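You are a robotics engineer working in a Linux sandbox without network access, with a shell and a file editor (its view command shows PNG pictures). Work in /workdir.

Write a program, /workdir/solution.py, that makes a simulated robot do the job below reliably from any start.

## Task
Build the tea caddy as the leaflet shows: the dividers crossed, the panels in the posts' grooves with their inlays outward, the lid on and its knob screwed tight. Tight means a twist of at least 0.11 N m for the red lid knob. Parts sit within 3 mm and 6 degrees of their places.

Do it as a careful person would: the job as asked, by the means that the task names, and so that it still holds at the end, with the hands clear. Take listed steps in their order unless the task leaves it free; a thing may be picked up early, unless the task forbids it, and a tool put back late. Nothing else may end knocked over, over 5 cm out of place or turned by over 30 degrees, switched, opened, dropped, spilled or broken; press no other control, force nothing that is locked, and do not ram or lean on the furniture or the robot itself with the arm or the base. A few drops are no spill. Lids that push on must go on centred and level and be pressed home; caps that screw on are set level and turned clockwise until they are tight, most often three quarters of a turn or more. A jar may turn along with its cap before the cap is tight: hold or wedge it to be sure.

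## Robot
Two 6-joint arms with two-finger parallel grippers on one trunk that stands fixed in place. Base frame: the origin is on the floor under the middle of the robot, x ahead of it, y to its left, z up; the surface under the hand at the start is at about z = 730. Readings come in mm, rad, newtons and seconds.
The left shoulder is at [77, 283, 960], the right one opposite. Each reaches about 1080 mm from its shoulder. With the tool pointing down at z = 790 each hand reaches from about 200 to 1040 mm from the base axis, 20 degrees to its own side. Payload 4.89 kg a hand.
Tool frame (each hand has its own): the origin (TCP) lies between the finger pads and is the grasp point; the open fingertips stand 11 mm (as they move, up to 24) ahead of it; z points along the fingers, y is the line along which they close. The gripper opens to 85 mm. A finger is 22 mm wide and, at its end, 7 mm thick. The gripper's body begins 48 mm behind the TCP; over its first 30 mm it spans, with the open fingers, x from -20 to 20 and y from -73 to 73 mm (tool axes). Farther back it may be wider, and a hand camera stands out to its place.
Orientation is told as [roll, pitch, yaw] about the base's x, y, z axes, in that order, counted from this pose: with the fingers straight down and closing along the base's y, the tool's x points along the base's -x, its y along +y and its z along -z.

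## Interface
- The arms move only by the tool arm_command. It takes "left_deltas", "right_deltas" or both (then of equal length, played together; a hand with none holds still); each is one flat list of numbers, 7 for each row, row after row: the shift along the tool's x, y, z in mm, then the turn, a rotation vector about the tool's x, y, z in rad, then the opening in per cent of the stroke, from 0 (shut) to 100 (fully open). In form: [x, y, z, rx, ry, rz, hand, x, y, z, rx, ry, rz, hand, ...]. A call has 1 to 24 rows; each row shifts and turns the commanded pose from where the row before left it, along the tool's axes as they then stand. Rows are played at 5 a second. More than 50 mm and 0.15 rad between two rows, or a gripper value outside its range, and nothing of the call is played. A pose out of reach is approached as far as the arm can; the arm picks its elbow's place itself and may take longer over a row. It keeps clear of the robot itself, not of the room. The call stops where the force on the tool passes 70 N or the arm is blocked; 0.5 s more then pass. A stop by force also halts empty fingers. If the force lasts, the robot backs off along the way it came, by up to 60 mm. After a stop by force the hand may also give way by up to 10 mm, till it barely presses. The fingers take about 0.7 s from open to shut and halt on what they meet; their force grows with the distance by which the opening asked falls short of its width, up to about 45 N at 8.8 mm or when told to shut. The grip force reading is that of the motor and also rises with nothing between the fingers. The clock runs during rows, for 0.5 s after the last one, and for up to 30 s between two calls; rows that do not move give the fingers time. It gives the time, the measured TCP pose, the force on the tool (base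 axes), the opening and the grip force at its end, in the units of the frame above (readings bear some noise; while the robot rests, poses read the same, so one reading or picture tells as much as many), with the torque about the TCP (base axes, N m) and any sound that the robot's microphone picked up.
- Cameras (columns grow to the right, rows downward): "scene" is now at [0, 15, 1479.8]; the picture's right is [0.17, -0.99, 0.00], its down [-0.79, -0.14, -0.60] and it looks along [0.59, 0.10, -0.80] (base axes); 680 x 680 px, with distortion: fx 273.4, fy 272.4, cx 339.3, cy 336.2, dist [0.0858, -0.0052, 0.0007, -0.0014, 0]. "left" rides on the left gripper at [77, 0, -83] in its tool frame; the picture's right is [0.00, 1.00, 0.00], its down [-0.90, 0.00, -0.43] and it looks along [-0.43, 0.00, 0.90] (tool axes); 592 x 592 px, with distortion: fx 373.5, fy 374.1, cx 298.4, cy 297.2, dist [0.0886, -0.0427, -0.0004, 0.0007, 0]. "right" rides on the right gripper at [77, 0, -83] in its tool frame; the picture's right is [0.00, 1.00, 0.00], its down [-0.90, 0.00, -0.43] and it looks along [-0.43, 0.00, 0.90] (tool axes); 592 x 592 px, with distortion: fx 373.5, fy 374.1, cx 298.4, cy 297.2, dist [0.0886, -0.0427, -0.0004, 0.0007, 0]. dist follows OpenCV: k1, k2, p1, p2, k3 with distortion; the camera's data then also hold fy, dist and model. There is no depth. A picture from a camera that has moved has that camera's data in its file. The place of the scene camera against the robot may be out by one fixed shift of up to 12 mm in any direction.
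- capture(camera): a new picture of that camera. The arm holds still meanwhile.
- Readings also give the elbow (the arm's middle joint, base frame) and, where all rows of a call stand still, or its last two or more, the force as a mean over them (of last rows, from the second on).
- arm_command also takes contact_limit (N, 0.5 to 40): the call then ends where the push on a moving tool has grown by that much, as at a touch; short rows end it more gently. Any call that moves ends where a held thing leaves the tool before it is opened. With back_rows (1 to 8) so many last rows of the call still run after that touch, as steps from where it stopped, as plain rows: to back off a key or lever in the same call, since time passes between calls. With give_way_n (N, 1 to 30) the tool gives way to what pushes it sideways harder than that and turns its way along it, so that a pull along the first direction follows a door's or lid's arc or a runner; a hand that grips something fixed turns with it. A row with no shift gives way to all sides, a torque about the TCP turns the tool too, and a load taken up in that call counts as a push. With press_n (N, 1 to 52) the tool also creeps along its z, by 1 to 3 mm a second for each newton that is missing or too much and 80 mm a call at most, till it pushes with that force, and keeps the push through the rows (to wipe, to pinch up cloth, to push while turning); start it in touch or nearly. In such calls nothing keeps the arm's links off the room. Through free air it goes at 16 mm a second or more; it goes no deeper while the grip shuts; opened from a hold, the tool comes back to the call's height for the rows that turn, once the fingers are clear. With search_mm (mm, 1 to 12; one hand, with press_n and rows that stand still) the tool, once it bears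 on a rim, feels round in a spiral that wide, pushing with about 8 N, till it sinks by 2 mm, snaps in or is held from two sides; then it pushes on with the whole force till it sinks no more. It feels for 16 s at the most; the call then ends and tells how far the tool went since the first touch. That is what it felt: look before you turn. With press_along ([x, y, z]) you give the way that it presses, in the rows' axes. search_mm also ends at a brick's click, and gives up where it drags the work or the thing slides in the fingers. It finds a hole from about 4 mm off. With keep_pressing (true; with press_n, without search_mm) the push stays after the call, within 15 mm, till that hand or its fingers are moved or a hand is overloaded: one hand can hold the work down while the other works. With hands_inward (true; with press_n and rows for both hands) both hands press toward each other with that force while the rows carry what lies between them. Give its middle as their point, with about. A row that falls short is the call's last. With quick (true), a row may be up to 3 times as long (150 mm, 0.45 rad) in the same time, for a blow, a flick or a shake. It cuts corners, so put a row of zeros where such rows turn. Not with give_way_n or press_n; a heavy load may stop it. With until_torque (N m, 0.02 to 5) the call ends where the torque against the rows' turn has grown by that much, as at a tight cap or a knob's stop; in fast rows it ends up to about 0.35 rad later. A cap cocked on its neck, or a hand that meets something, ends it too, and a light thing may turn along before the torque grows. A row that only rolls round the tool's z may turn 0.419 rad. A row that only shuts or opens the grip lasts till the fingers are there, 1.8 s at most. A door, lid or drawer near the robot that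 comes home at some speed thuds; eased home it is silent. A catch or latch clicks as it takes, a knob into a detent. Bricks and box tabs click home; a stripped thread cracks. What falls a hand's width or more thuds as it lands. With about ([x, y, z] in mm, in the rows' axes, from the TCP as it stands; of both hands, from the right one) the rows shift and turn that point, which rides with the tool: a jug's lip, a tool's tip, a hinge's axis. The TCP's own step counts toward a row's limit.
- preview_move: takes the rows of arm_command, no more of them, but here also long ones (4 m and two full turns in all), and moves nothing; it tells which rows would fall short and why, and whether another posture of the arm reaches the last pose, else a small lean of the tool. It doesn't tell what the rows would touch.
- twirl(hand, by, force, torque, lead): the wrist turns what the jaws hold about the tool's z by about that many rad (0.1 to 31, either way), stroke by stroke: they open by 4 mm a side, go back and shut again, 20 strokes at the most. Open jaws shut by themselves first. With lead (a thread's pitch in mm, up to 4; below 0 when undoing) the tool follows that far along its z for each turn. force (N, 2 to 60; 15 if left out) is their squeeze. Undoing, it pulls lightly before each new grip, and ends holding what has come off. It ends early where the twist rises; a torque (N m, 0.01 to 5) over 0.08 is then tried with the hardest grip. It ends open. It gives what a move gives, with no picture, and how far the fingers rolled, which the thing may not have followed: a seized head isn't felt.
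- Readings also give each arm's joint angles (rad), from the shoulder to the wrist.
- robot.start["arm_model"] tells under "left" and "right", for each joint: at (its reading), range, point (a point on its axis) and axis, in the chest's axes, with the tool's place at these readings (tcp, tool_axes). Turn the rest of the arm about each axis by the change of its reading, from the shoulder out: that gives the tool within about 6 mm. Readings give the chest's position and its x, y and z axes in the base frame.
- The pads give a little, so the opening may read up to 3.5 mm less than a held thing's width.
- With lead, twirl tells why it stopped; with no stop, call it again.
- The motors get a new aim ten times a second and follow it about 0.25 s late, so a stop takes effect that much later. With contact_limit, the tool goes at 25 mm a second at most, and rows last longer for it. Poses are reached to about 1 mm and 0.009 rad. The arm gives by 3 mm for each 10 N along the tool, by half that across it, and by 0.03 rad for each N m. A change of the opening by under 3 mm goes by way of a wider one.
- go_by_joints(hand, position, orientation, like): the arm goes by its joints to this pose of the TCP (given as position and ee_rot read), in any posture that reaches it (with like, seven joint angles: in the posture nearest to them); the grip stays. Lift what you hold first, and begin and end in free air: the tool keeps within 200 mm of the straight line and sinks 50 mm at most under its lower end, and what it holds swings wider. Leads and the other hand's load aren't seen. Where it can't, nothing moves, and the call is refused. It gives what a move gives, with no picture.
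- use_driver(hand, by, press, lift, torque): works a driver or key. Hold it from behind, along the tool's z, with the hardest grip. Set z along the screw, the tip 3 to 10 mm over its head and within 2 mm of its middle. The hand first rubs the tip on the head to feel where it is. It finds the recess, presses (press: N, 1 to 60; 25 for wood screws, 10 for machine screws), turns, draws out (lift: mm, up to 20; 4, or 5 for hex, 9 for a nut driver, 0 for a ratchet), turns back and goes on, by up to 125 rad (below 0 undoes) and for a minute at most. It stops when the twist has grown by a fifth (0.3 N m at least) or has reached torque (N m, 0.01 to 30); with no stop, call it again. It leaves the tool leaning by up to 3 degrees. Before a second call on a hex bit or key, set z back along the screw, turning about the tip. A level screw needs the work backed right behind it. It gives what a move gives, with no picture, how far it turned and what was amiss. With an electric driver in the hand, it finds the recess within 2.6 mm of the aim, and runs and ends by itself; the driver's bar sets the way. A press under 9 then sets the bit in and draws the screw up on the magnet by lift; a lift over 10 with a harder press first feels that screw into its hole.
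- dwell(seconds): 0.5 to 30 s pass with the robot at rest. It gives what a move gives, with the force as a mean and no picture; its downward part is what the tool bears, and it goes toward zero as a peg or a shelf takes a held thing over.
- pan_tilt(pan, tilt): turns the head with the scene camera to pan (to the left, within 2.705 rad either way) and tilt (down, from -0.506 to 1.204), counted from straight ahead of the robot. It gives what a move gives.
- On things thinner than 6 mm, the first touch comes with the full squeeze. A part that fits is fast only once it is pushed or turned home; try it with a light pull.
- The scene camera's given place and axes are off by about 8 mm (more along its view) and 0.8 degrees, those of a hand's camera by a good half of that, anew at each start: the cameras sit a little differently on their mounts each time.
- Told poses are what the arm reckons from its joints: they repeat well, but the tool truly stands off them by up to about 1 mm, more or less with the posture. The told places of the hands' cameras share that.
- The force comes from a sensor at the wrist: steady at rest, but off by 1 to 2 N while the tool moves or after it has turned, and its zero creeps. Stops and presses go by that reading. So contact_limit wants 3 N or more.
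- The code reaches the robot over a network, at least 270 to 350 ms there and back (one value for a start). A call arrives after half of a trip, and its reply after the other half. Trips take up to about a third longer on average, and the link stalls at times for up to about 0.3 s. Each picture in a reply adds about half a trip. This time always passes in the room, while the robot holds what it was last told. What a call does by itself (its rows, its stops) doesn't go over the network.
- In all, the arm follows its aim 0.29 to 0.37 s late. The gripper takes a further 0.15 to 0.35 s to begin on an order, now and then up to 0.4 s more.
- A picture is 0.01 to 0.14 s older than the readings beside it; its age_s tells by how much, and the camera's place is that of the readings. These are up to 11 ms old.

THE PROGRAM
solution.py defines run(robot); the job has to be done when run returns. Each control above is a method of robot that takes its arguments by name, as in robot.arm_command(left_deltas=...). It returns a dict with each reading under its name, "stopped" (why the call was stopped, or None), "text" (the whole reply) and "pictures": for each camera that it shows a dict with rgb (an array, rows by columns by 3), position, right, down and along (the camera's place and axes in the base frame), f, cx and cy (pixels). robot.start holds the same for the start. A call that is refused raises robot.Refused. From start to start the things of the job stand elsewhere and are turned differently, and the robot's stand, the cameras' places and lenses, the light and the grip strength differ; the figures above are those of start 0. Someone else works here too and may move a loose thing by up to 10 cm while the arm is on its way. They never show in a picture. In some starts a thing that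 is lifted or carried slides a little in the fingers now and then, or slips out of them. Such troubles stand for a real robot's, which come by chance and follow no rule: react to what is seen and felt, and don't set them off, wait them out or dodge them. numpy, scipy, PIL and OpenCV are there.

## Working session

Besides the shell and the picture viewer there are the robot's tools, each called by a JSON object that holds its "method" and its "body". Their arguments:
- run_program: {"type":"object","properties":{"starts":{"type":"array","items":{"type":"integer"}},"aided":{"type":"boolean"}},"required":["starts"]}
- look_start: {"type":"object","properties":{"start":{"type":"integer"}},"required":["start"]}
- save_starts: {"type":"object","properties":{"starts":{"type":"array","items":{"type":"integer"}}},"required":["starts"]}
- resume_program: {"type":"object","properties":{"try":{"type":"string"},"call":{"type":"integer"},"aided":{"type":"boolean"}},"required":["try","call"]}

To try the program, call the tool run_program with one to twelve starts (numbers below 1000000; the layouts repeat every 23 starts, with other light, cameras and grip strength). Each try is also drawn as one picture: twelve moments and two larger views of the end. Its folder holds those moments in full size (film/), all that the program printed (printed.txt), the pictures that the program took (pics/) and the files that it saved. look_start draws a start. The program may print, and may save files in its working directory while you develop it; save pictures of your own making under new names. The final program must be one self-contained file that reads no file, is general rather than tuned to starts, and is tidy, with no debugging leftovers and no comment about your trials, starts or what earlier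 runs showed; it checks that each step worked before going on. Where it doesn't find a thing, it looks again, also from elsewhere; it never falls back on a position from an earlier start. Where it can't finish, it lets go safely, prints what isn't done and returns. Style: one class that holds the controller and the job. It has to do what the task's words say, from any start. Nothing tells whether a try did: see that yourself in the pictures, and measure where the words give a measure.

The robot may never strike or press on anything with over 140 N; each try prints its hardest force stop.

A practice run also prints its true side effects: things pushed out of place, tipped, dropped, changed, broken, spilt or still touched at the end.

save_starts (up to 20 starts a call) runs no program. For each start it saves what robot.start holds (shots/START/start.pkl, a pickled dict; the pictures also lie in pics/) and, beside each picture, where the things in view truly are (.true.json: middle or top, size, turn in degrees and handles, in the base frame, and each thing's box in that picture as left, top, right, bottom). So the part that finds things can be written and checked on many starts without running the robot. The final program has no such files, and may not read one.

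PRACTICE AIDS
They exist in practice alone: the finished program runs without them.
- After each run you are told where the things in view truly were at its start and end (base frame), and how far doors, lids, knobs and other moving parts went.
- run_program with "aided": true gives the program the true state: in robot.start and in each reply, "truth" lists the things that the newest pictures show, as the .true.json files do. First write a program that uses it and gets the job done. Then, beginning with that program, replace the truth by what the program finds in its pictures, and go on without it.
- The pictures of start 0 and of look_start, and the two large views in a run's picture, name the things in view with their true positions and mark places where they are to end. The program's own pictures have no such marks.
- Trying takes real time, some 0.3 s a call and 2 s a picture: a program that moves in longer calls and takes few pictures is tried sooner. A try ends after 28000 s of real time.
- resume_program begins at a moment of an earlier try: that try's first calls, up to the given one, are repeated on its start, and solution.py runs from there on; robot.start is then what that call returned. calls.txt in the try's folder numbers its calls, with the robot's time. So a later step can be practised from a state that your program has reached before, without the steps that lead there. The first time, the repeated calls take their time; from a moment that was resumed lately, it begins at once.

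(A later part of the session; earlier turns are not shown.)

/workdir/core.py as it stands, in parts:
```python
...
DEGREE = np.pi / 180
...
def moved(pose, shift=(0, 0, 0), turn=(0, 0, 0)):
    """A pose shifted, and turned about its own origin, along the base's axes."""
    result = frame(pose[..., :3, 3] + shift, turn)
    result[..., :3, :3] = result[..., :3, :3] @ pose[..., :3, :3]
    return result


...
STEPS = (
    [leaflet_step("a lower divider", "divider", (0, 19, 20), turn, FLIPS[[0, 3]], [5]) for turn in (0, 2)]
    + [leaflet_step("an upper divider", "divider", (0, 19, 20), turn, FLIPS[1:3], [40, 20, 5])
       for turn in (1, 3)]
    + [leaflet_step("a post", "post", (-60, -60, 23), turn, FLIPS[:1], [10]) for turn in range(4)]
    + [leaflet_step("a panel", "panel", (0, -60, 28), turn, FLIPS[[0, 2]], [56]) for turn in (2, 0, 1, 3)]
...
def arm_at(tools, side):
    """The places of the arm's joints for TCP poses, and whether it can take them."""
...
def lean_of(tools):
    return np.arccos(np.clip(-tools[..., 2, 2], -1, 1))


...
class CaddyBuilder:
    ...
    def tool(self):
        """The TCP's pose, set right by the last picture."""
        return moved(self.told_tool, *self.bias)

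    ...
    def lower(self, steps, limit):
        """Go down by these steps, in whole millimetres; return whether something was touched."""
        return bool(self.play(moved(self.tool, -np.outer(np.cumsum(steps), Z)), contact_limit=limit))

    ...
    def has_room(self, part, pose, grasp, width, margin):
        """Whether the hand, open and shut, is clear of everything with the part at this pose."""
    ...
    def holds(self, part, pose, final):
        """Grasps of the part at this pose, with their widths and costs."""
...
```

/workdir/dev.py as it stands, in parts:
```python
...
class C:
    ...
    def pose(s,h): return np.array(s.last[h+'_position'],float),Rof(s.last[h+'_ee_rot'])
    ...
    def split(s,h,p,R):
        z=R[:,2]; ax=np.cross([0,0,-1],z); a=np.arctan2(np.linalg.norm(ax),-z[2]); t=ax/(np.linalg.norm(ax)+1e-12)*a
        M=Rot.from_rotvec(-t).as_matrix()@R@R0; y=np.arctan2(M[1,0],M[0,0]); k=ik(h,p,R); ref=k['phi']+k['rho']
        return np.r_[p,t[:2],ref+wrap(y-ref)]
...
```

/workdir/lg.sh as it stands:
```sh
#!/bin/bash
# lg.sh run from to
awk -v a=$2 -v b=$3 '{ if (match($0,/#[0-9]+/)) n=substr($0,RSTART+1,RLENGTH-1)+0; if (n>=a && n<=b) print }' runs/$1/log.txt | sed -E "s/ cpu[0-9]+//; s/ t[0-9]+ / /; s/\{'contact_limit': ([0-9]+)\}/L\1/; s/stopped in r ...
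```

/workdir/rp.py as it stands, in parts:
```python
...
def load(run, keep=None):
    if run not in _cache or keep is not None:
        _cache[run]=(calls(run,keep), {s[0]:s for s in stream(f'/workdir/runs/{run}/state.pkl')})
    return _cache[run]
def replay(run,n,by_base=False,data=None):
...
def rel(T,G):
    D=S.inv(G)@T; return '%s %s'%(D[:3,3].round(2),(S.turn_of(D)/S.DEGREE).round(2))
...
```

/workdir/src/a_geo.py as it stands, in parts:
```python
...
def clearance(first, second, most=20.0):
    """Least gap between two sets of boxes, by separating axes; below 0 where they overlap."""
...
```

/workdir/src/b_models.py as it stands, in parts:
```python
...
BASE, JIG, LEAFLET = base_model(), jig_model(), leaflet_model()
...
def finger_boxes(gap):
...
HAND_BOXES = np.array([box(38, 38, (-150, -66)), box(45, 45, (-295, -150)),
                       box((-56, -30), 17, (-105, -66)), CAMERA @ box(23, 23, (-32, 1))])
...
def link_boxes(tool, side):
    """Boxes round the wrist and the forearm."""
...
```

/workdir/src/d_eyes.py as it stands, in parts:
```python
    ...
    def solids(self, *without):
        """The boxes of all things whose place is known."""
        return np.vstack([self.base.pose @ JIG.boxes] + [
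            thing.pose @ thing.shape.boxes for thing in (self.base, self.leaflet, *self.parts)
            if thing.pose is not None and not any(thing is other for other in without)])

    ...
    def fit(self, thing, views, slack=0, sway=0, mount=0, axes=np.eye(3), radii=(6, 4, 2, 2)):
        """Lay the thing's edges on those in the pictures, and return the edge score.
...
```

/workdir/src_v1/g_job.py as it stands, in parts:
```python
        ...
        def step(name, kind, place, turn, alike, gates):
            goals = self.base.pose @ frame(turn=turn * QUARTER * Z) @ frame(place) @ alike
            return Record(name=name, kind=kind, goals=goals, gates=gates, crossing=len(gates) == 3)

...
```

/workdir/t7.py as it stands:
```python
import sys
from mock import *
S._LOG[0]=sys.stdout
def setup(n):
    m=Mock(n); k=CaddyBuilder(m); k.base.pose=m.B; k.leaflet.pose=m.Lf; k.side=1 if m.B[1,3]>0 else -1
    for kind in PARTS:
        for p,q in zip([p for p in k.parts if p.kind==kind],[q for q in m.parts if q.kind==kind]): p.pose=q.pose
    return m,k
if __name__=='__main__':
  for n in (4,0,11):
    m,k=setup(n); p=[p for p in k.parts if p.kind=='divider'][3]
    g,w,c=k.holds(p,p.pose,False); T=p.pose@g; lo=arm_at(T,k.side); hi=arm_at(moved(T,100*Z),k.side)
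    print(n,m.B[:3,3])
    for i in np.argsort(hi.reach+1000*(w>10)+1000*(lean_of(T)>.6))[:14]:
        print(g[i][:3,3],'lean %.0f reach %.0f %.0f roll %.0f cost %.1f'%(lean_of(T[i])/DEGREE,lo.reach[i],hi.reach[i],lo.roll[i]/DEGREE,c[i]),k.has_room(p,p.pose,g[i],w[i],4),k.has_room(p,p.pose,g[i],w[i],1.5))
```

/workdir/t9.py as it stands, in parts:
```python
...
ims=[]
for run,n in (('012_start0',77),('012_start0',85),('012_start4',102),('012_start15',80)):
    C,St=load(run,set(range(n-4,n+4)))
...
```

```bash
cd /workdir; cat > t11.py <<'EOF'
from rp import *
for run,ns in (('012_start15',(80,87,157,165,177,191,204,219)),('012_start0',(78,84,89,97,105,110,122,135,161,163,164))):
  C,St=load(run,set(ns))
  for n in ns:
    if n not in St: continue
    b,v=replay(run,n,True,(C,St)); out=[]
    for p in sorted([p for p in b.parts if p.kind=='divider' and p.step and not p.step.crossing],key=lambda p:(S.inv(b.base.pose)@p.pose)[1,3]):
        b.fit(p,[v],(1,0.3,0.1,0.03,0.002,0.005),axes=p.pose[:3,:3],radii=(4,2,2))
        out.append(rel(p.pose,b.base.pose))
    h=b.held; b.fit(h,[v],(0.8, 0.3, 0.3, 0.003, 0.012, 0.002),axes=b.tool[:3,:3],radii=(4,2,2))
    D=S.inv(b.base.pose)@h.pose
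    print(run[4:],n,*out,'held',D[:3,3],'dir',(D[:3,0]/S.DEGREE).round(1)[[0,2]],sep=' | ')
EOF
OMP_NUM_THREADS=1 python3 t11.py
```

```text
start15 | 80 | [ -0.13 -18.97  19.96] [0.57 0.01 0.13] | [-0.32 19.02 20.02] [ 0.55  0.12 -0.14] | held | [-18.7    0.15  65.09] | dir | [ 0.  -0.1]
start15 | 87 | [ -0.25 -18.96  19.93] [ 0.37 -0.04  0.16] | [-0.35 19.05 19.98] [ 0.49  0.06 -0.06] | held | [-19.28   0.37  42.79] | dir | [ 0.1 -0.1]
start15 | 157 | [  0.36 -18.77  19.92] [ 0.28 -0.   -0.12] | [ 0.37 19.24 20.  ] [ 0.45  0.09 -0.2 ] | held | [19.26  0.56 65.55] | dir | [-0.1  0.2]
start15 | 165 | [  0.43 -18.77  19.99] [ 0.21 -0.02 -0.09] | [ 0.42 19.25 20.04] [ 0.38  0.07 -0.23] | held | [19.69 -0.17 42.83] | dir | [-0.1  0.2]
start15 | 177 | [  0.29 -18.73  19.97] [ 0.24 -0.02 -0.11] | [ 0.4  19.25 20.04] [ 0.38  0.04 -0.21] | held | [19.17 -0.46 43.09] | dir | [-0.2  0.6]
start15 | 191 | [  0.15 -18.46  20.  ] [-0.23 -0.01 -0.11] | [ 0.11 19.63 20.07] [-0.54  0.05 -0.12] | held | [20.15  0.7  42.96] | dir | [-0.2 -0.1]
start15 | 204 | [  0.19 -18.64  19.97] [ 0.22 -0.01 -0.16] | [-0.03 19.31 20.04] [ 0.34  0.07 -0.16] | held | [18.15 -0.04 42.82] | dir | [-0.2  0. ]
start15 | 219 | [  0.32 -19.14  19.97] [ 0.31 -0.02  0.05] | [ 0.47 18.94 20.04] [0.46 0.03 0.13] | held | [19.08  2.3  42.91] | dir | [-0.1 -0.1]
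start0 | 78 | [ -0.12 -18.86  19.97] [ 0.1   0.05 -0.32] | [-0.36 18.98 19.95] [-0.   -0.07  0.15] | held | [-19.49  -0.29  64.31] | dir | [-0.2  0.2]
start0 | 84 | [ -0.14 -18.95  20.  ] [ 0.12  0.05 -0.25] | [-0.37 18.87 19.99] [ 0.05 -0.04  0.14] | held | [-19.87  -0.18  42.84] | dir | [-0.2 -0. ]
start0 | 97 | [ -0.06 -18.85  20.  ] [-0.12  0.06 -0.21] | [-0.4  19.33 19.95] [-0.63 -0.02  0.16] | held | [-18.95   0.67  42.67] | dir | [-0.2  0.2]
start0 | 110 | [ -0.18 -18.98  20.  ] [ 0.23  0.03 -0.31] | [-0.2  18.88 19.98] [ 0.09 -0.04  0.15] | held | [-19.67  -0.11  42.8 ] | dir | [-0.2  0.1]
start0 | 122 | [ -0.01 -18.79  19.99] [-0.58  0.05 -0.25] | [-0.02 19.23 19.99] [-1.   -0.06  0.04] | held | [-17.87   0.55  42.88] | dir | [-0.1  0.3]
start0 | 135 | [ -0.46 -18.94  20.  ] [ 0.13  0.05 -0.17] | [-0.28 18.87 19.99] [ 0.08 -0.05  0.07] | held | [-19.64  -1.05  43.  ] | dir | [-0.2  0.4]
```

```bash
cd /workdir; ./lg.sh 012_start15 242 400 190 | head -30; grep -c SHIFT runs/012_*/log.txt; for s in 0 4 7 10 21; do echo "-- $s"; ./lg.sh 012_start$s 0 900 150 | grep -E "SHIFT|MISHAP" | grep -v knob | uniq -f1 | head -12; done; python3 rl.py 400 3 012_start15:246f,248f,237f
```

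```text
 #242 MISHAP Mishap('the divider slipped out of the fingers')
 #246 recognise divider 2 [19.87 0.35 -1.02] [1.34 -1.31 -91.33] up [-0. 0.03 1.] seen True TRUTH d [-25.9 -0.7 -20.9] yaw -135.0 tilt 0
 #246 MISHAP Mishap('no way was found to grasp the divider')
 #246 MISHAP Mishap('no way was found to grasp the divider')
#247 END ['an upper divider', 'a post', 'a post', 'a post', 'a post', 'a panel', 'a panel', 'a panel', 'a panel', 'the lid', 'the knob']
runs/012_start0/log.txt:5
runs/012_start10/log.txt:8
runs/012_start15/log.txt:4
runs/012_start21/log.txt:2
runs/012_start4/log.txt:5
runs/012_start7/log.txt:2
-- 0
 #135 MISHAP Mishap('the divider does not go in')
 #186 track divider [-1.5 0.1 1.] [0.02 -0.13 -0.] seen True SHIFT n 96 q 0.50 TRUTH d [0.8 -0.5 0.2] yaw 135.0 tilt 180
 #411 track panel [-0.51 -0.08 -1.45] [-0.01 0.39 -0.02] seen True SHIFT n 93 q 0.46 TRUTH d [0.4 -0.5 0.4] yaw 135.0 tilt 0
 #419 track panel [-0.09 -0.48 -0.85] [-0.86 0.31 0.05] seen True SHIFT n 108 q 0.57 TRUTH d [1.6 -0.7 -0.2] yaw 135.0 tilt 0
 #512 track lid [-0.37 -0.41 -0.03] [-0.09 0.05 -13.92] seen True SHIFT n 340 q 0.43 TRUTH d [0.8 -1. -0.6] yaw 31.0 tilt 0
-- 4
 #166 track post [-0.22 0.24 -4.17] [-0.25 -0.05 0.01] seen True SHIFT n 126 q 0.44 TRUTH d [0.5 -0.3 1.5] yaw -135.0 tilt 0
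 #238 track post [-0.21 0.77 -3.13] [-0.49 -0.11 0.01] seen True SHIFT n 125 q 0.44 TRUTH d [0.2 -0.9 -0.5] yaw 135.0 tilt 1
 #257 track panel [-0.05 0.05 -4.06] [-0.06 -0.29 0.09] seen True SHIFT n 99 q 0.48 TRUTH d [0. -0. 1.5] yaw 45.0 tilt 0
-- 7
 #332 track panel [-1.08 0.42 0.43] [-0.69 0.58 -0.25] seen True SHIFT n 128 q 0.57 TRUTH d [0.3 -0.6 0.8] yaw 0.0 tilt 0
-- 10
 #130 track divider [-0.07 0.03 3.6] [0.02 -8.51 0.03] seen True SHIFT n 52 q 0.37 TRUTH d [-0.5 -0.2 -2.5] yaw -45.0 tilt 179
 #133 MISHAP Mishap('the divider does not reach its seat')
 #136 track divider [-0.69 0.33 -5.5] [0.02 -1.14 -0.04] seen True SHIFT n 57 q 0.31 TRUTH d [-0.5 -0.3 -0.8] yaw -45.0 tilt 178
 #183 track post [0.07 0.02 -2.8] [0.48 0.04 -0.01] seen True SHIFT n 130 q 0.45 TRUTH d [0.3 0.5 0.2] yaw -135.0 tilt 0
 #374 track panel [0.49 0.12 0.34] [-0.96 0.51 -0.18] seen True SHIFT n 132 q 0.55 TRUTH d [0.1 -0.1 0.6] yaw -45.0 tilt 0
 #382 track panel [-1.26 0.17 -0.9] [-0.1 0.73 -0.01] seen True SHIFT n 98 q 0.34 TRUTH d [0.8 -0.5 -0.9] yaw 135.0 tilt 0
 #438 track lid [0.09 -0.79 -0.43] [-0.58 -0.27 0.14] seen True SHIFT n 388 q 0.42 TRUTH d [0.7 0.1 -0.4] yaw 45.0 tilt 0
-- 21
 #77 track divider [-0.09 0.12 2.92] [-0.13 -0.19 -0.04] seen True SHIFT n 135 q 0.41 TRUTH d [0.1 -0.6 1.7] yaw -45.0 tilt 180
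 #101 track divider [0.17 0.06 5.05] [-0.08 3.59 -0.06] seen True SHIFT n 129 q 0.41 TRUTH d [-0.6 0.7 0.6] yaw 150.0 tilt 176
 #228 MISHAP Mishap('no way was found to grasp the post')Traceback (most recent call last):
  File "/workdir/rl.py", line 36, in <module>
    k=int(n.rstrip('f')); U,B=F.get(k,(None,None)); ims.append(tile(pic(C[k])['rgb'],U,size,run[4:]+' '+n,n[-1]=='f',B=B))
                                                                        ~^^^
IndexError: list index out of range
```

View /workdir/runs/012_start15/film.png

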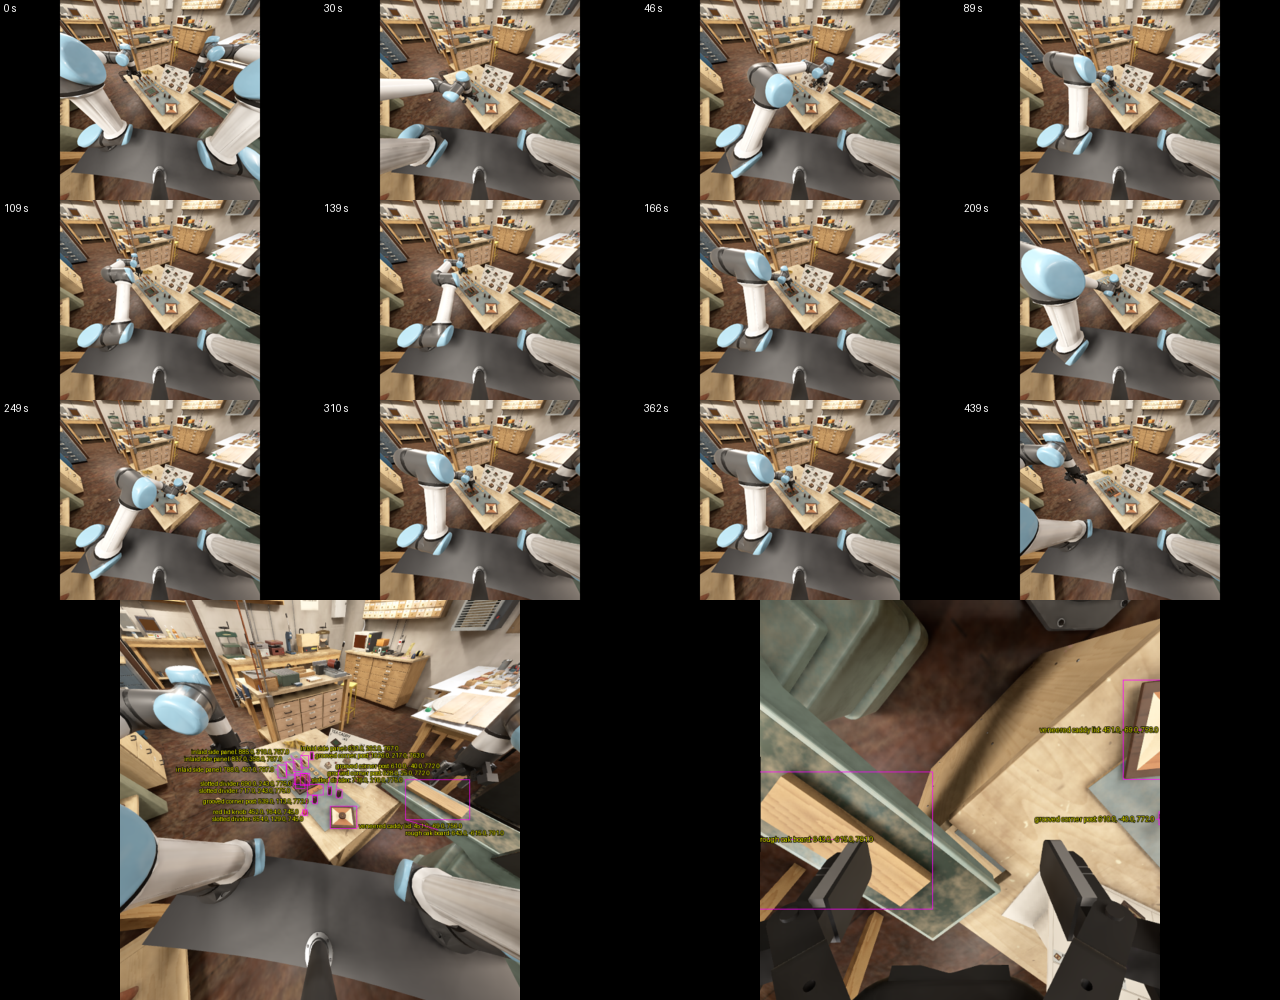

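```bash
cd /workdir; python3 rl.py 420 3 012_start15:244f,246f 012_start10:127f,130f,136f 012_start21:101f; ./lg.sh 012_start10 119 137 150;  ./lg.sh 012_start21 93 110 150; sed -n 241,245p runs/012_start15/calls.txt | cut -c1-300
```

```text
 #119 sway [-0.23 0.77 -0.21 0.73 0.64 1.25]
 #119 track divider [-0.17 0.19 -0.05] [0.09 -0.03 0.02] seen True n 88 q 0.45 TRUTH d [-0.2 0. 0.3] yaw 135.0 tilt 180
 #119 check [-0.17 0.19 -0.05] [0.09 -0.03 0.02] True
#119 == an upper divider
 #119 pick divider [-324.92 138.72 4.44] [-179.51 0.17 -0.07] REST [440. -2. -5.] [127.24 127.32 0.] w 5.0 tcp [39. 0. -23.] lean 37>38 roll -136>-1 r
 #121 track divider [-0.19 0.65 0.12] [-0. 0.06 -0.18] seen True n 69 q 0.41 TRUTH d [-0.3 0.6 0.6] yaw -135.0 tilt 180
 #123 play 12 L7 F [-0.4, 0.1, -0.1] gap 19.2 tool [0.91 -0.5 0.32] [-0. 0. -0.]
 #124 gap 4.7
 #127 track divider [-0.15 0.27 0.23] [0.05 0.67 0.07] seen True n 58 q 0.33 TRUTH d [-0.8 -0.4 0.3] yaw -45.0 tilt 180
 #128 align 1 [0.04 0.63 -99.93] [0. -0.02 -0.09] foot [0.04 0.63] aim [-0. 0.]
 #129 play 19 L7 F [0.3, 0.1, 0.3] gap 4.7 held [0.66 -0.14 -8.47] [0. -0.08 -0.09]
 #130 track divider [-0.07 0.03 3.6] [0.02 -8.51 0.03] seen True SHIFT n 52 q 0.37 TRUTH d [-0.5 -0.2 -2.5] yaw -45.0 tilt 179
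 #132 align 2 [0.15 -0.68 -4.38] [0.38 0.17 -0.13] foot [0.21 -0.81] aim [-0. 0.]
 #133 play 9 L5 F [0.5, -0.6, 2.2] gap 4.7 held [0.94 -0.83 4.15] [0.43 0.05 -0.16]
 #133 MISHAP Mishap('the divider does not reach its seat')
 #136 track divider [-0.69 0.33 -5.5] [0.02 -1.14 -0.04] seen True SHIFT n 57 q 0.31 TRUTH d [-0.5 -0.3 -0.8] yaw -45.0 tilt 178
 #137 align 1 [-0.22 -0.22 -102.83] [0.1 0.66 -0.16] foot [0. -0.26] aim [-0. 0.]
 #93 sway [0.09 0.01 -0.33 -0.41 0.16 0.49]
 #93 track divider [-0.43 -0.51 -0.04] [0.41 0.11 0.15] seen True n 150 q 0.47 TRUTH d [-0.2 0.1 0.6] yaw -45.0 tilt 180
 #93 check [-0.43 -0.51 -0.04] [0.41 0.11 0.15] True
#93 == an upper divider
 #93 pick divider [-325. 138.92 4.38] [-179.49 -0.04 0.22] REST [340. -42. 4.] [142.82 -109.55 -0.] w 5.0 tcp [21. 0. -25.] lean 23>22 roll 43>3 reach
 #95 track divider [-0. 0.14 0.1] [-0.34 -0.15 -0.03] seen True n 190 q 0.41 TRUTH d [-0.7 0.6 0.8] yaw -135.0 tilt 180
 #97 play 11 L7 F [-0.1, -0.1, 0.2] gap 19.2 tool [-0.11 0.42 0.48] [-0. 0. -0.]
 #98 gap 4.8
 #101 track divider [0.17 0.06 5.05] [-0.08 3.59 -0.06] seen True SHIFT n 129 q 0.41 TRUTH d [-0.6 0.7 0.6] yaw 150.0 tilt 176
 #102 align 1 [-0.4 0.25 -84.] [0.45 -0.48 -0.26] foot [-0.57 0.1] aim [-0. 0.]
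 #103 play 16 L7 F [0.0, 0.3, 0.3] gap 4.8 held [-1.21 0.26 -7.1] [0.45 -0.48 -0.26]
 #104 track divider [-0.02 -0.02 -0.11] [-0.04 -0.1 0.01] seen True n 126 q 0.38 TRUTH d [-0.5 -0.1 0.8] yaw 150.0 tilt 179
 #105 align 1 [-0.08 -0.25 -3.75] [-0.51 0.12 0.23] foot [-0.04 -0.07] aim [-0. 0.]
 #106 play 9 L5 F [-0.1, 0.5, 1.1] TOUCH8 held [-0.67 -0.36 -0.66] [-0.25 -0.17 0.24]
 #106 seated [-0.67 -0.36 -0.66] [-0.25 -0.17 0.24]
241 425.0 s arm_command
242 426.8 s arm_command
243 428.8 s arm_command
244 429.2 s capture
245 432.8 s arm_command
```

View /workdir/m1.png

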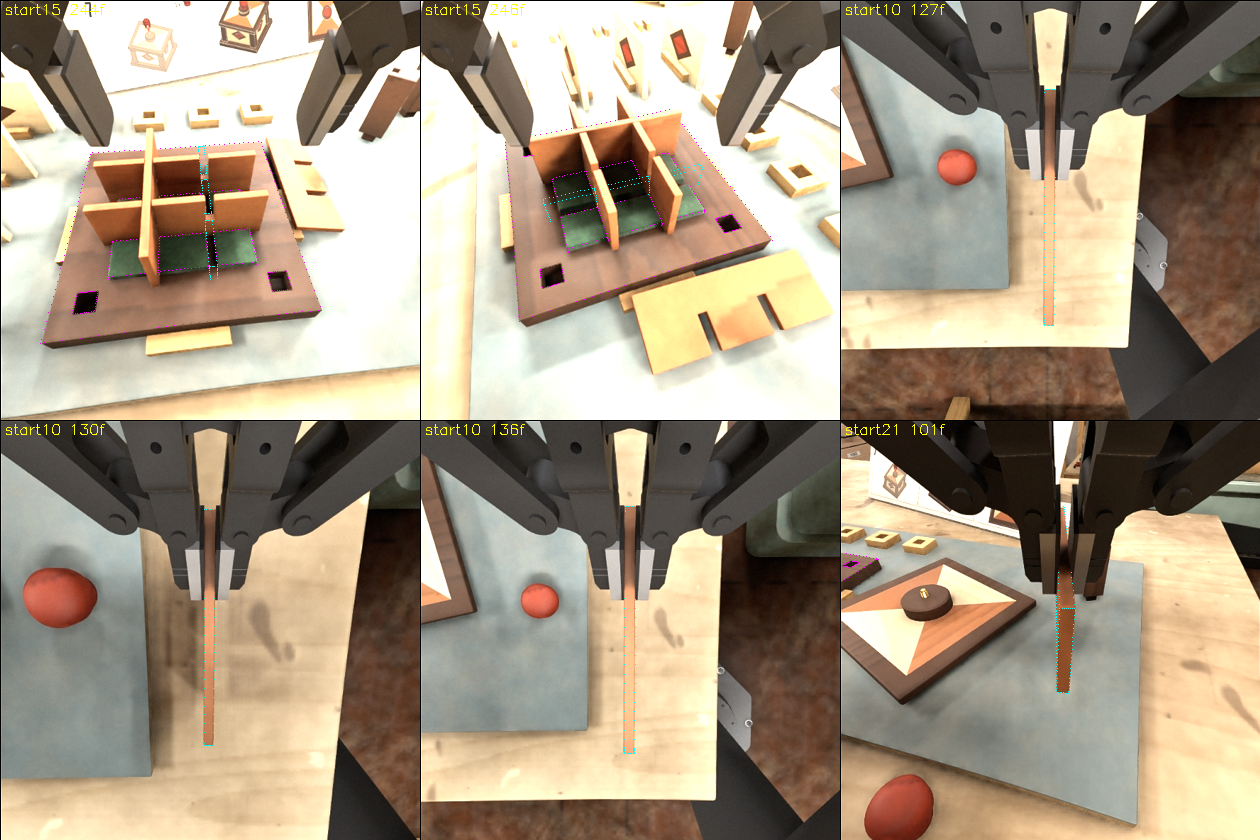

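```bash
cd /workdir; cat > t12.py <<'EOF'
from rp import *
C,St=load('012_start15',set())
for n in range(240,244):
    r=C[n][2]; print(n,len(C[n][1].get('left_deltas',[]))//7,r['time'],r['left_position'],r['left_finger_gap'],r['stopped'],[l for l in r['text'].split('\n') if not l.startswith(('left','right','time','chest','head','truth'))][:3])
for s in (0,4,7,10,21):
    C,St=load('012_start%d'%s,set())
    print(s,[(n,l) for n,c in enumerate(C) for l in c[2].get('text','').split('\n') if 'sound' in l.lower() or 'thud' in l or 'click' in l][:6])
EOF
python3 t12.py; ./lg.sh 012_start21 0 31 140 | grep -E "post|stock"; ./lg.sh 012_start21 205 240 170 | grep -vE "align|play|sway"
```

```text
240 1 423.3 [616.0, 89.3, 785.6] 4.8 None []
241 3 425.0 [615.9, 90.4, 875.0] 4.8 None []
242 4 426.8 [689.1, 216.4, 874.2] 0.0 None []
243 2 428.8 [674.9, 234.0, 853.9] 85.2 None []
0 []
4 []
7 []
10 []
21 []
 #31 recognise post 1 [47.95 -164.49 -14.27] [89.27 9.8 10.06] up [0. 1. 0.01] seen True TRUTH d [0.1 0.5 0.3] yaw -122.0 tilt 90
 #31 recognise post 1 [-288.62 242.88 -13.6] [-37.85 -84.37 -38.05] up [1. 0. -0.] seen True TRUTH d [-0.9 0.2 0.9] yaw 58.0 tilt 90
 #31 recognise post 1 [-46.89 -162.96 7.78] [-0.1 -0.09 -177.55] up [0. 0. 1.] seen True TRUTH d [-0.7 0.5 0.3] yaw 48.0 tilt 0
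 #31 recognise post 1 [343.03 92.21 16.84] [0.19 0.01 22.48] up [0. 0. 1.] seen True TRUTH d [-0.2 0.3 0.4] yaw -112.0 tilt 0
#31 stock: missing [] leaflet [-50.12 301.78]
 #211 recognise post 2 [340.16 -42.45 16.94] [0.11 -0.11 15.24] up [0. 0. 1.] seen True TRUTH d [-0.3 0.6 0.5] yaw -120.0 tilt 0
 #211 pick post [340.16 -42.45 16.94] [0.11 -0.11 15.24] final w 22.0 tcp [0. 0. 35.] lean 0>0 roll -87>57 reach 439>594
 #213 track post [-0.13 0.15 0.04] [-0.02 -0.2 0.01] seen True n 164 q 0.50 TRUTH d [-0.1 0.7 0.5] yaw -120.0 tilt 0
 #216 gap 21.9
 #219 track post [-0.15 0.01 -0.14] [0.15 -0.14 -0.03] seen True n 116 q 0.45 TRUTH d [0.1 -0.1 0.9] yaw 45.0 tilt 0
 #221 track post [-0.21 0.02 -0.07] [0.17 -0.07 -0.04] seen True n 116 q 0.41 TRUTH d [-0.7 0.2 0.7] yaw 45.0 tilt 0
 #224 seated [0.05 -0.26 0.33] [0.22 -0.08 0.18]
 #228 track post [0.12 0.08 -0.14] [-0.12 -0.17 0.41] seen True n 160 q 0.37 TRUTH d [0.3 0.3 0.4] yaw 45.0 tilt 0
 #228 check [0.12 0.08 -0.14] [-0.12 -0.17 0.41] True
#228 == a post
 #228 MISHAP Mishap('no way was found to grasp the post')
 #228 MISHAP Mishap('no way was found to grasp the post')
 #228 MISHAP Mishap('no way was found to grasp the post')
 #228 MISHAP Mishap('no way was found to grasp the post')
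 #228 MISHAP Mishap('no way was found to grasp the post')
 #228 MISHAP Mishap('no way was found to grasp the post')
#229 END ['a post', 'a panel', 'a panel', 'a panel', 'a panel', 'the lid', 'the knob']
```

```bash
cd /workdir; cat > t13.py <<'EOF'
from rp import *
from core import *
b,v=replay('012_start21',228)
p=[p for p in b.parts if p.kind=='post' and p.pose[0,3]>1000][0]
for q in b.parts:
    if q.kind=='post' and q is not p: q.step=STEPS[4]
print(p.pose, rel(b.leaflet.pose,b.base.pose))
g,w,c=b.holds(p,p.pose,False)
T=p.pose@g
lo,hi=arm_at(T,1),arm_at(moved(T,100*Z),1)
for i in np.argsort(hi.reach)[:14]:
    print(w[i],g[i][:3,3],'lean %.0f reach %.0f %.0f roll %.0f'%(lean_of(T[i])/DEGREE,lo.reach[i],hi.reach[i],lo.roll[i]/DEGREE),c[i],b.has_room(p,p.pose,g[i],w[i],1.5))
EOF
OMP_NUM_THREADS=1 python3 t13.py; python3 rl.py 560 2 012_start21:25f,23f
```

```text
[[   0.     -0.06    1.   1079.15]
 [   0.     -1.     -0.06  262.25]
 [   1.      0.     -0.    741.93]
 [   0.      0.      0.      1.  ]] [-50.12 301.78 -25.  ] [  0.     0.   -16.35]
22.0 [ 14.89   0.02 -21.5 ] lean 45 reach 765 758 roll -2 4.8231164067730266 False
22.0 [ 14.77   0.02 -21.5 ] lean 45 reach 765 758 roll 178 inf False
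22.0 [14.95  0.02 -4.5 ] lean 45 reach 782 776 roll -2 4.481275529672406 False
22.0 [14.83  0.02 -4.5 ] lean 45 reach 782 776 roll 178 inf False
22.0 [15.02  0.02 12.5 ] lean 45 reach 799 793 roll -2 5.570445627188807 False
22.0 [14.9   0.02 12.5 ] lean 45 reach 799 793 roll 178 inf False
22.0 [ 16.2    0.02 -18.72] lean 30 reach 797 798 roll 178 inf True
22.0 [ 16.32   0.02 -18.72] lean 30 reach 797 798 roll -2 4.102960873639744 False
22.0 [16.26  0.02 -1.72] lean 30 reach 814 815 roll 178 inf True
22.0 [16.38  0.02 -1.72] lean 30 reach 814 815 roll -2 inf False
22.0 [16.32  0.02 15.28] lean 30 reach 831 832 roll 178 inf True
22.0 [16.44  0.02 15.28] lean 30 reach 831 832 roll -2 inf False
22.0 [ 15.87   0.01 -15.48] lean 15 reach 848 855 roll 178 inf True
22.0 [ 15.99   0.01 -15.48] lean 15 reach 848 855 roll -2 inf True
```

View /workdir/m1.png

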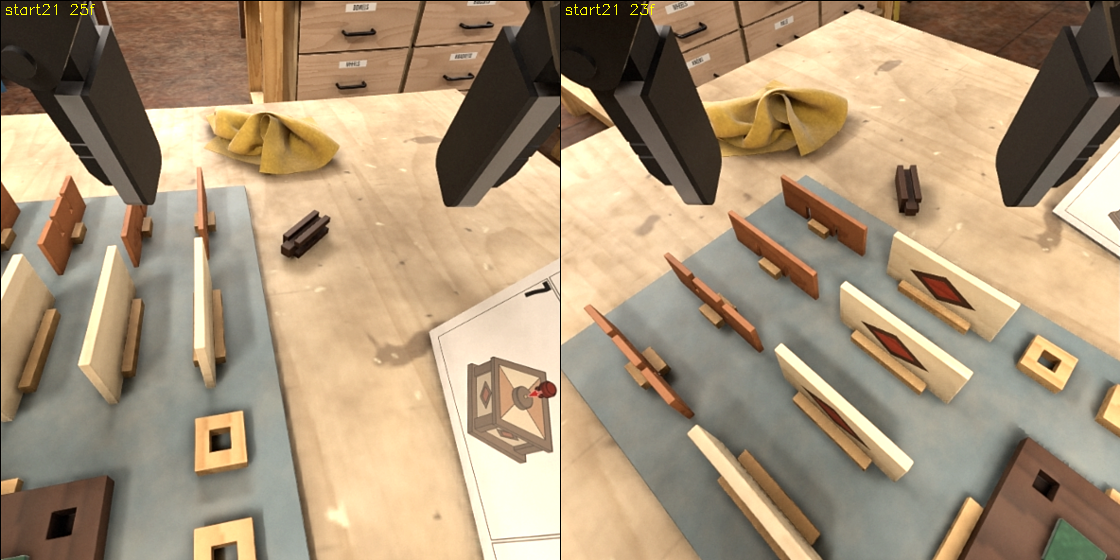

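```bash
cd /workdir; cat >> t13.py <<'EOF'
sol=b.solids(p)
for i in np.argsort(hi.reach)[[0,2,4,7,9]]:
    t=T[i]; print('lean %.0f'%(lean_of(t)/DEGREE),g[i][:3,3],[ (lambda d:(round(min(d),1),int(np.argmin(d))))([clearance(B,s[None]) for s in sol]) for B in (t@finger_boxes(36),t@HAND_BOXES[:3],t@HAND_BOXES[3:],link_boxes(t,1))], clearance(t@finger_boxes(36),p.pose@p.shape.boxes))
C,_=load('012_start21',set()); print([j['range'] for j in C[0][2]['arm_model']['left']['joints']] if 'joints' in C[0][2]['arm_model']['left'] else C[0][2]['arm_model']['left'])
print(len(JIG.boxes),len(BASE.boxes))
EOF
OMP_NUM_THREADS=1 python3 t13.py | tail -7; cat t8.py; sed -n 1,200p mock.py
```

```text
lean 45 [ 14.89   0.02 -21.5 ] [(np.float64(2.6), 0), (np.float64(-4.0), 47), (np.float64(-28.5), 47), (np.float64(-3.1), 46)] 6.9781787689272985
lean 45 [14.95  0.02 -4.5 ] [(np.float64(2.6), 0), (np.float64(8.1), 47), (np.float64(-31.6), 47), (np.float64(-2.3), 46)] 6.977927885887558
lean 45 [15.02  0.02 12.5 ] [(np.float64(2.6), 0), (np.float64(20.0), 0), (np.float64(-19.0), 47), (np.float64(-8.1), 45)] 6.977677002847818
lean 30 [ 16.32   0.02 -18.72] [(np.float64(2.8), 0), (np.float64(20.0), 0), (np.float64(-23.2), 47), (np.float64(20.0), 0)] 6.981013033257964
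lean 30 [16.38  0.02 -1.72] [(np.float64(2.8), 0), (np.float64(20.0), 0), (np.float64(-21.1), 47), (np.float64(20.0), 0)] 6.980762150218224
{'at': [-0.22026, 0.07645, 0.0, 1.65475, 1.73084, 1.5708, -0.22009], 'range': [[-2.96706, 2.96706], [-1.65806, 1.95477], [0.0, 0.0], [0.03491, 2.86234], [-1.15192, 4.76475], [-2.96706, 2.96706], [-3.05433, 3.05433]], 'point': [[60.0, 420.0, 0.0], [90.1, 285.3, 0.0], [90.1, 285.3, 0.0], [93.2, 420.3, 423.8], [470.8, 504.8, 361.2], [498.6, 380.8, 361.2], [596.1, 402.7, 261.1]], 'axis': [[0.0, 0.0, -1.0], [-0.2184, 0.9759, 0.0], [0.0, 0.0, 0.0], [-0.2184, 0.9759, 0.0], [0.2184, -0.9759, 0.0], [0.9759, 0.2184, -0.0003], [0.0003, 0.0001, 1.0]], 'slides': [False, False, False, False, False, False, False], 'tcp': [596.1, 402.7, 119.1], 'tool_axes': [[-1.0, -0.0001, 0.0003], [-0.0001, 1.0, -0.0001], [-0.0003, -0.0001, -1.0]]}
26 10
from t7 import *
def chain(k,step,verbose):
    out=[]
    for _ in range(5):
        loose=[p for p in k.parts if p.kind==step.kind and not p.step and p.pose is not None]
        mv=k.plan(loose,k.base.pose@step.poses); p=mv.part; T=p.pose@mv.grasp; G=mv.target@mv.grasp; a,b=arm_at(T,k.side),arm_at(G,k.side)
        out.append('%s%d/%d'%('' if mv.final else '*',lean_of(T)/DEGREE+.5,a.reach)+('' if mv.final else '@%d,%d'%tuple((inv(k.base.pose)@mv.target)[:2,3])))
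        p.pose=mv.target
        if mv.final: p.step=step; return '>'.join(out)
    return 'LOOP'
for n in map(int,sys.argv[1:]):
    m,k=setup(n); t=time.time(); r=[]
    for step in STEPS:
        try: r.append(chain(k,step,0))
        except Exception as e: r.append('FAIL(%s %s)'%(step.kind,type(e).__name__))
    print(n,'%.0fs'%(time.time()-t),' '.join(r),flush=True)
import sys,json,pickle,time
from solution import *
import solution as S
NAME=dict(lid='veneered',panel='inlaid',divider='slotted',post='grooved',knob='red lid')
COL=dict(table=(190,160,120),board=(125,130,122),dark=(100,76,63),green=(68,100,72),orange=(170,105,65),pale=(215,195,160),red=(160,55,42),paper=(200,192,182),black=(30,30,30),wood=(200,160,110))
class Refused(Exception): pass
class Mock:
    Refused=Refused
    def __init__(s,n,drop=None):
        s.st=pickle.load(open(f'/workdir/shots/{n}/start.pkl','rb')); s.start=s.st; s.rng=np.random.default_rng(n); s.drop=drop or {}; s.np=0
        T={}
        for c in('scene','left','right'):
            for t in json.load(open(f'/workdir/shots/{n}/pics/000_{c}.true.json'))['things']: T[(t['name'],tuple(t['centre']))]=t
        T=list(T.values()); b=[t for t in T if t['name']=='caddy base'][0]; s.B=frame([*b['centre'][:2],755],b['yaw']*DEGREE*Z)
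        l=[t for t in T if 'leaflet' in t['name']]; s.Lf=frame([*l[0]['centre'][:2],730],l[0]['yaw']*DEGREE*Z)@frame((0,-96,0)) if l else s.B@frame((0,290,-25))
        s.parts=[]
        for k in('divider','panel'):
            for i,y in enumerate(RACK_ROWS): s.parts.append(Record(kind=k,pose=s.B@frame((RACKS[k].x,y,-16+PARTS[k].half[2]))@FLIPS[int(k=='divider' and i>1)]))
        for t in T:
            for k in('lid','post','knob'):
                if t['name'].startswith(NAME[k]): s.parts.append(Record(kind=k,pose=frame(t['centre'],t['yaw']*DEGREE*Z)@frame(turn=round(t['tilt']/90)*QUARTER*X)))
        s.H={h:frame(s.st[h+'_position'],Rotation.from_euler('xyz',s.st[h+'_ee_rot']).as_rotvec())@DOWN for h in('left','right')}
        s.gap=dict(left=85.,right=85.); s.held=None; s.t=0; s.mount=frame(s.rng.normal(size=3)*3,s.rng.normal(size=3)*.005); s.tw=0; s.minc=99
        sp=[(-80,-66.25),(-66.25,-53.75),(-53.75,53.75),(53.75,66.25),(66.25,80)]
        s.bb=s.B@np.array([box(a,b,(-16,-11 if i%2 and j%2 else 0)) for i,a in enumerate(sp) for j,b in enumerate(sp)]+list(BASE.boxes[1:]))
    def read(s,stopped=None):
        r=dict(time=s.t,stopped=stopped,text='')
        for h in s.H: r.update({h+'_position':s.H[h][:3,3].round(1).tolist(),h+'_ee_rot':Rotation.from_matrix((s.H[h]@DOWN)[:3,:3]).as_euler('xyz').round(3).tolist(),h+'_finger_gap':s.gap[h],h+'_force':[0,0,0],h+'_wrist_torque':[0,0,0]})
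        return r
    def world(s,without=None):
        return np.vstack([s.B@JIG.boxes,s.bb,s.Lf@frame(turn=-27*DEGREE*X)@box(210,(0,2),(0,297))[None]]+[p.pose@PARTS[p.kind].boxes[:7 if not(p.kind=='lid' and s.held and s.held.kind=='knob') else 6 ] if p.kind=='lid' else p.pose@PARTS[p.kind].boxes for p in s.parts if p is not without and not(p.kind=='knob' and s.tw>=3)])
    def arm_command(s,contact_limit=None,**k):
        (key,rows),=[(a,b) for a,b in k.items() if a.endswith('deltas')]; h=key[:-7]; rows=np.reshape(rows,(-1,7)); s.t+=.8
        assert len(rows)<=24 and norm(rows[:,:3],axis=1).max()<=50 and norm(rows[:,3:6],axis=1).max()<=.15 and 0<=rows[:,6].min() and rows[:,6].max()<=100,rows
        for r in rows:
            s.t+=.2; old=s.H[h]; new=old@frame(r[:3],r[3:6]); a=arm_at(new,1 if h=='left' else -1)
            if a.reach>815 or abs(a.roll)>172*DEGREE: S.L('MOCK out of reach',a.reach,a.roll)
            want=r[6]*.85
            if s.held and want>s.gap[h]: s.held=None
            if not s.held:
                if want<s.gap[h]:
                    for p in s.parts:
                        sw=(old@box(11,s.gap[h]/2,(fingertip(30)-37,fingertip(30)-.5)))[None]; bx=p.pose@PARTS[p.kind].boxes
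                        hit=[b for b in bx if clearance(sw,b[None],2)<0]
                        if hit and want<3:
                            y=placed(inv(old)@np.array(hit),CORNERS)[...,1]; want=np.ptp(y) if p.kind not in('lid','knob') else dict(lid=44,knob=30)[p.kind]; p.pose=moved(p.pose,-old[:3,1]*(y.max()+y.min())/2); s.held=p; s.G=inv(old)@p.pose; s.np+=1; s.nrow=0; break
                s.gap[h]=want
            W=s.world(s.held); n=int(norm(r[:3])/.5)+1 if contact_limit else 1
            for i in range(1,n+1):
                H=old@frame(r[:3]*i/n,r[3:6]*i/n); own=np.vstack([H@finger_boxes(s.gap[h]),H@HAND_BOXES,link_boxes(H,1 if h=='left' else -1)])
                c=clearance(own,W,3); c2=clearance(H@s.G@PARTS[s.held.kind].boxes,W,3) if s.held else 9
                if s.held and s.held.kind=='knob':
                    lid=[p for p in s.parts if p.kind=='lid'][0]; d=(inv(lid.pose)@H@s.G)[:3,3]
                    if norm(d[:2])<10: c2=min(c2,d[2]-28.5)
                if contact_limit and min(c,c2)<-.6: return s.read('stopped: the force on the tool changed by as much as was asked')
                if not contact_limit and min(c,c2)<-1.5: S.L('MOCK collision hand %.1f held %.1f'%(c,c2)); s.minc=min(s.minc,c,c2)
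                s.H[h]=H
                if s.held: s.held.pose=H@s.G
            if s.held:
                s.nrow+=1
                if s.np in s.drop and s.nrow==s.drop[s.np][0]:
                    up=UP[s.drop[s.np][1]]; p=s.held; s.held=None; s.gap[h]=0
                    for _ in range(999):
                        q=(inv(s.B)@p.pose)[:2,3]+s.rng.normal(size=2)*(20+_); lev=-16 if abs(q[0])<400 and -110<q[1]<190 else -25
                        P=s.B@frame([*q,lev+abs(up[2,:3])@PARTS[p.kind].half],s.rng.uniform(0,7)*Z)@up
                        if clearance(P@PARTS[p.kind].boxes,s.world(p)[2:],9)>8 and clearance(P@PARTS[p.kind].boxes,s.world(p),3)>-.1 and q[1]>-150: break
                    p.pose=P; S.L('MOCK drop',p.kind,q); return s.read('stopped: left the tool')
        return s.read()
    def dwell(s,seconds): return s.read()
    def twirl(s,hand,**k):
        s.tw+=1; s.t+=35; kn=[p for p in s.parts if p.kind=='knob'][0]; kn.pose=moved(kn.pose,-1.2*Z); s.held=None; s.gap[hand]=44.5
        if s.tw==3:
            for p in s.parts:
                if p.kind=='lid': p.pose=moved(p.pose,turn=-.17*Z)
        return s.read('the twist at the wrist rose to the torque asked for' if s.tw>=3 else None)
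    def capture(s,camera):
        p=dict(s.st['pictures'][camera]); told=s.H[camera]@CAMERA; C=told@s.mount; s.t+=.5
        p.update(position=told[:3,3],right=told[:3,0],down=told[:3,1],along=told[:3,2])
        v=Record(pose=C,lens=Record(f=p['f'],fy=p['fy'],cx=p['cx'],cy=p['cy'],dist=p['dist']))
        if not hasattr(s,'rays'):
            u=grid(range(592),range(592))[:,::-1]; q=cv2.undistortPoints(u[:,None].copy(),np.array([[p['f'],0,p['cx']],[0,p['fy'],p['cy']],[0,0,1]]),np.array(p['dist']))[:,0]
            s.rays=np.c_[q,np.ones(len(q))].reshape(592,592,3).astype(np.float32)
        img=np.zeros((592,592,3),np.float32)+(70,48,38); dep=np.full((592,592),1e9,np.float32)
        J=s.B@JIG.boxes; items=[(J[0]@box(1.01,1.02,1),'table',None),(J[1],'board',None)]+[(b,'wood',None) for b in J[2:]]+[(b,'dark',None) for b in s.bb[:25]]+[(b,'green',None) for b in s.bb[25:]]
        items+=[(s.Lf@frame(turn=-27*DEGREE*X)@box(210,(0,2),(0,297)),'paper',None)]+[(b,'black',None) for b in s.H[camera]@finger_boxes(s.gap[camera])]
        for q in s.parts:
            bx=PARTS[q.kind].boxes
            if q.kind=='knob':
                pr=np.unique(np.c_[PARTS['knob'].curved[:,2].round(),norm(PARTS['knob'].curved[:,:2],axis=1).round(1)],axis=0); bx=[b for z in range(-15,15,2) for b in drum(pr[abs(pr[:,0]-z-1)<.6,1].mean()*1.03,(z,z+2))]
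            items+=[(q.pose@b,dict(lid='dark',panel='pale',divider='orange',post='dark',knob='red')[q.kind],q) for b in bx]
        for b,col,q in items:
            P=placed(b,grid(*[(-1,0,1)]*3)); z=(P-C[:3,3])@C[:3,2]
            if z.max()<1: continue
            u=project(v,P); lo,hi=(np.clip(u.min(0)-3,0,592).astype(int),np.clip(u.max(0)+4,0,592).astype(int)) if z.min()>20 else((0,0),(592,592))
            if hi[0]<=lo[0] or hi[1]<=lo[1]: continue
            sl=np.s_[lo[1]:hi[1],lo[0]:hi[0]]; M=(inv(b)@C).astype(np.float32); d=s.rays[sl]@M[:3,:3].T+1e-12; a=(-1-M[:3,3])/d; c=(1-M[:3,3])/d
            tn=np.minimum(a,c); tf=np.maximum(a,c); t0=np.maximum(np.maximum(tn[...,0],tn[...,1]),tn[...,2]); ok=(np.minimum(np.minimum(tf[...,0],tf[...,1]),tf[...,2])>t0)&(t0>0)&(t0<dep[sl])
            ax=tn[ok].argmax(-1); nrm=unit(b[:3,:3].T)[ax]*-np.sign(d[ok][np.arange(len(ax)),ax])[:,None]; cc=np.tile(np.float32(COL[col]),(len(ax),1))
            if q is not None:
                l=placed(inv(q.pose)@C,s.rays[sl][ok]*t0[ok][:,None])
                if q.kind=='panel': cc[(l[:,1]<-3.4)&(abs(l[:,0])/32.3+abs(l[:,2])/17<1)]=COL['red']
                if q.kind=='lid': top=(abs(l[:,2]+2)<.1)&(abs(l[:,:2]).max(1)<60); cc[top]=np.where((abs(l[top,0])>abs(l[top,1]))[:,None],COL['pale'],COL['orange'])
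                if q.kind=='knob': nrm=unit((l-(0,0,3))@q.pose[:3,:3].T)
            img[sl][ok]=cc*(.72+nrm@np.array([.1,.06,.28]))[:,None]; dep[sl][ok]=t0[ok]
        p['rgb']=np.clip(cv2.GaussianBlur(img,(0,0),.7)+s.rng.normal(size=img.shape)*1.5,0,255).astype(np.uint8); s.last=p['rgb']
        return dict(pictures={camera:p})
if __name__=='__main__':
    for a in sys.argv[1:]:
        n,*d=a.split(','); m=Mock(int(n),{int(x.split(':')[0]):(int(x.split(':')[1]),x.split(':')[2]) for x in d}); t=time.time()
        b=S.run(m,False,f'/tmp/mock{n}.txt'); print(a,'sim %.0f s, %d calls, cpu %.0f, picks %d, minc %.1f'%(m.t,b.robot.n,time.time()-t,m.np,m.minc),sum(p.step is not None for p in b.parts),flush=True)
        cv2.imwrite('/workdir/m3.png',m.last[::-1,::-1,::-1])
```

```bash
cd /workdir; ./lg.sh 012_start0 470 520 150 | grep -E "knob|lid|twirl" | cut -c1-150 | head -24; python3 rl.py 400 3 012_start0:476,478,486,488 012_start4:375,377
```

```text
 #475 track knob [-0.18 0.23 0.27] [0.03 -0.01 -0.01] seen True n 129 q 0.47 TRUTH d [0.2 0.1 0.9] yaw -150.0 tilt 1
 #478 track knob [-0.19 0.12 0.24] [0.03 0. -0.01] seen True n 127 q 0.51 TRUTH d [-0.7 0.3 0.5] yaw -149.0 tilt 2
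 #488 recognise knob 4 [319.64 58.75 -1.] [-0.58 3.43 155.14] up [-0.02 0.04 1.] seen True TRUTH d [0.5 -0.1 0.7] yaw -150.0 tilt 0
 #488 pick knob [319.64 58.75 -1.] [-0.58 3.43 155.14] final w 30.0 tcp [0. -0. 19.] lean 3>0 roll -7>5 reach 550>577
 #490 track knob [-0.24 -0.13 -0.] [-0.02 -0.01 0.03] seen True n 41 q 0.46 TRUTH d [0.3 -0.3 0.7] yaw -150.0 tilt 0
 #496 track knob [0.18 -0.07 0.14] [0.2 0.11 0.] seen True n 63 q 0.32 TRUTH d [0.3 0.2 0.9] yaw -110.0 tilt 3
 #499 track knob [0.18 -0.06 0.13] [0.23 0.14 -0.] seen True n 70 q 0.33 TRUTH d [0.3 -0.2 0.5] yaw -110.0 tilt 3
 #505 twirl None ['fingers rolled: 9.006', 'strokes: 4']
 #507 twirl None ['fingers rolled: 9.006', 'strokes: 4']
 #509 twirl the twist at the wrist rose to the torque asked for ['fingers rolled: 7.487', 'strokes: 5']
 #511 track knob [-0.24 -0.5 0.09] [0.07 0.06 -0.] seen True n 52 q 0.37 TRUTH d [1. -0.9 -1.9] yaw -124.0 tilt 0
 #512 track lid [-0.37 -0.41 -0.03] [-0.09 0.05 -13.92] seen True SHIFT n 340 q 0.43 TRUTH d [0.8 -1. -0.6] yaw 31.0 tilt 0
#516 == the lid
 #516 pick lid [0.21 -0.07 67.52] [-0.54 0.62 166.21] final w 44.0 tcp [0. -0. 22.] lean 1>0 roll -9>5 reach 575>572
 #518 track lid [-0.11 -0.07 0.02] [-0.15 -0.06 -0.02] seen True n 353 q 0.46 TRUTH d [0.6 -0.6 0.2] yaw 31.0 tilt 0Traceback (most recent call last):
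  File "/workdir/rl.py", line 36, in <module>
    k=int(n.rstrip('f')); U,B=F.get(k,(None,None)); ims.append(tile(pic(C[k])['rgb'],U,size,run[4:]+' '+n,n[-1]=='f',B=B))
                                                                    ~~~^^^^^^
  File "/workdir/rl.py", line 16, in pic
    def pic(c): return list(c[2]['pictures'].values())[0]
                       ~~~~~~~~~~~~~~~~~~~~~~~~~~~~~~~^^^
IndexError: list index out of range
```

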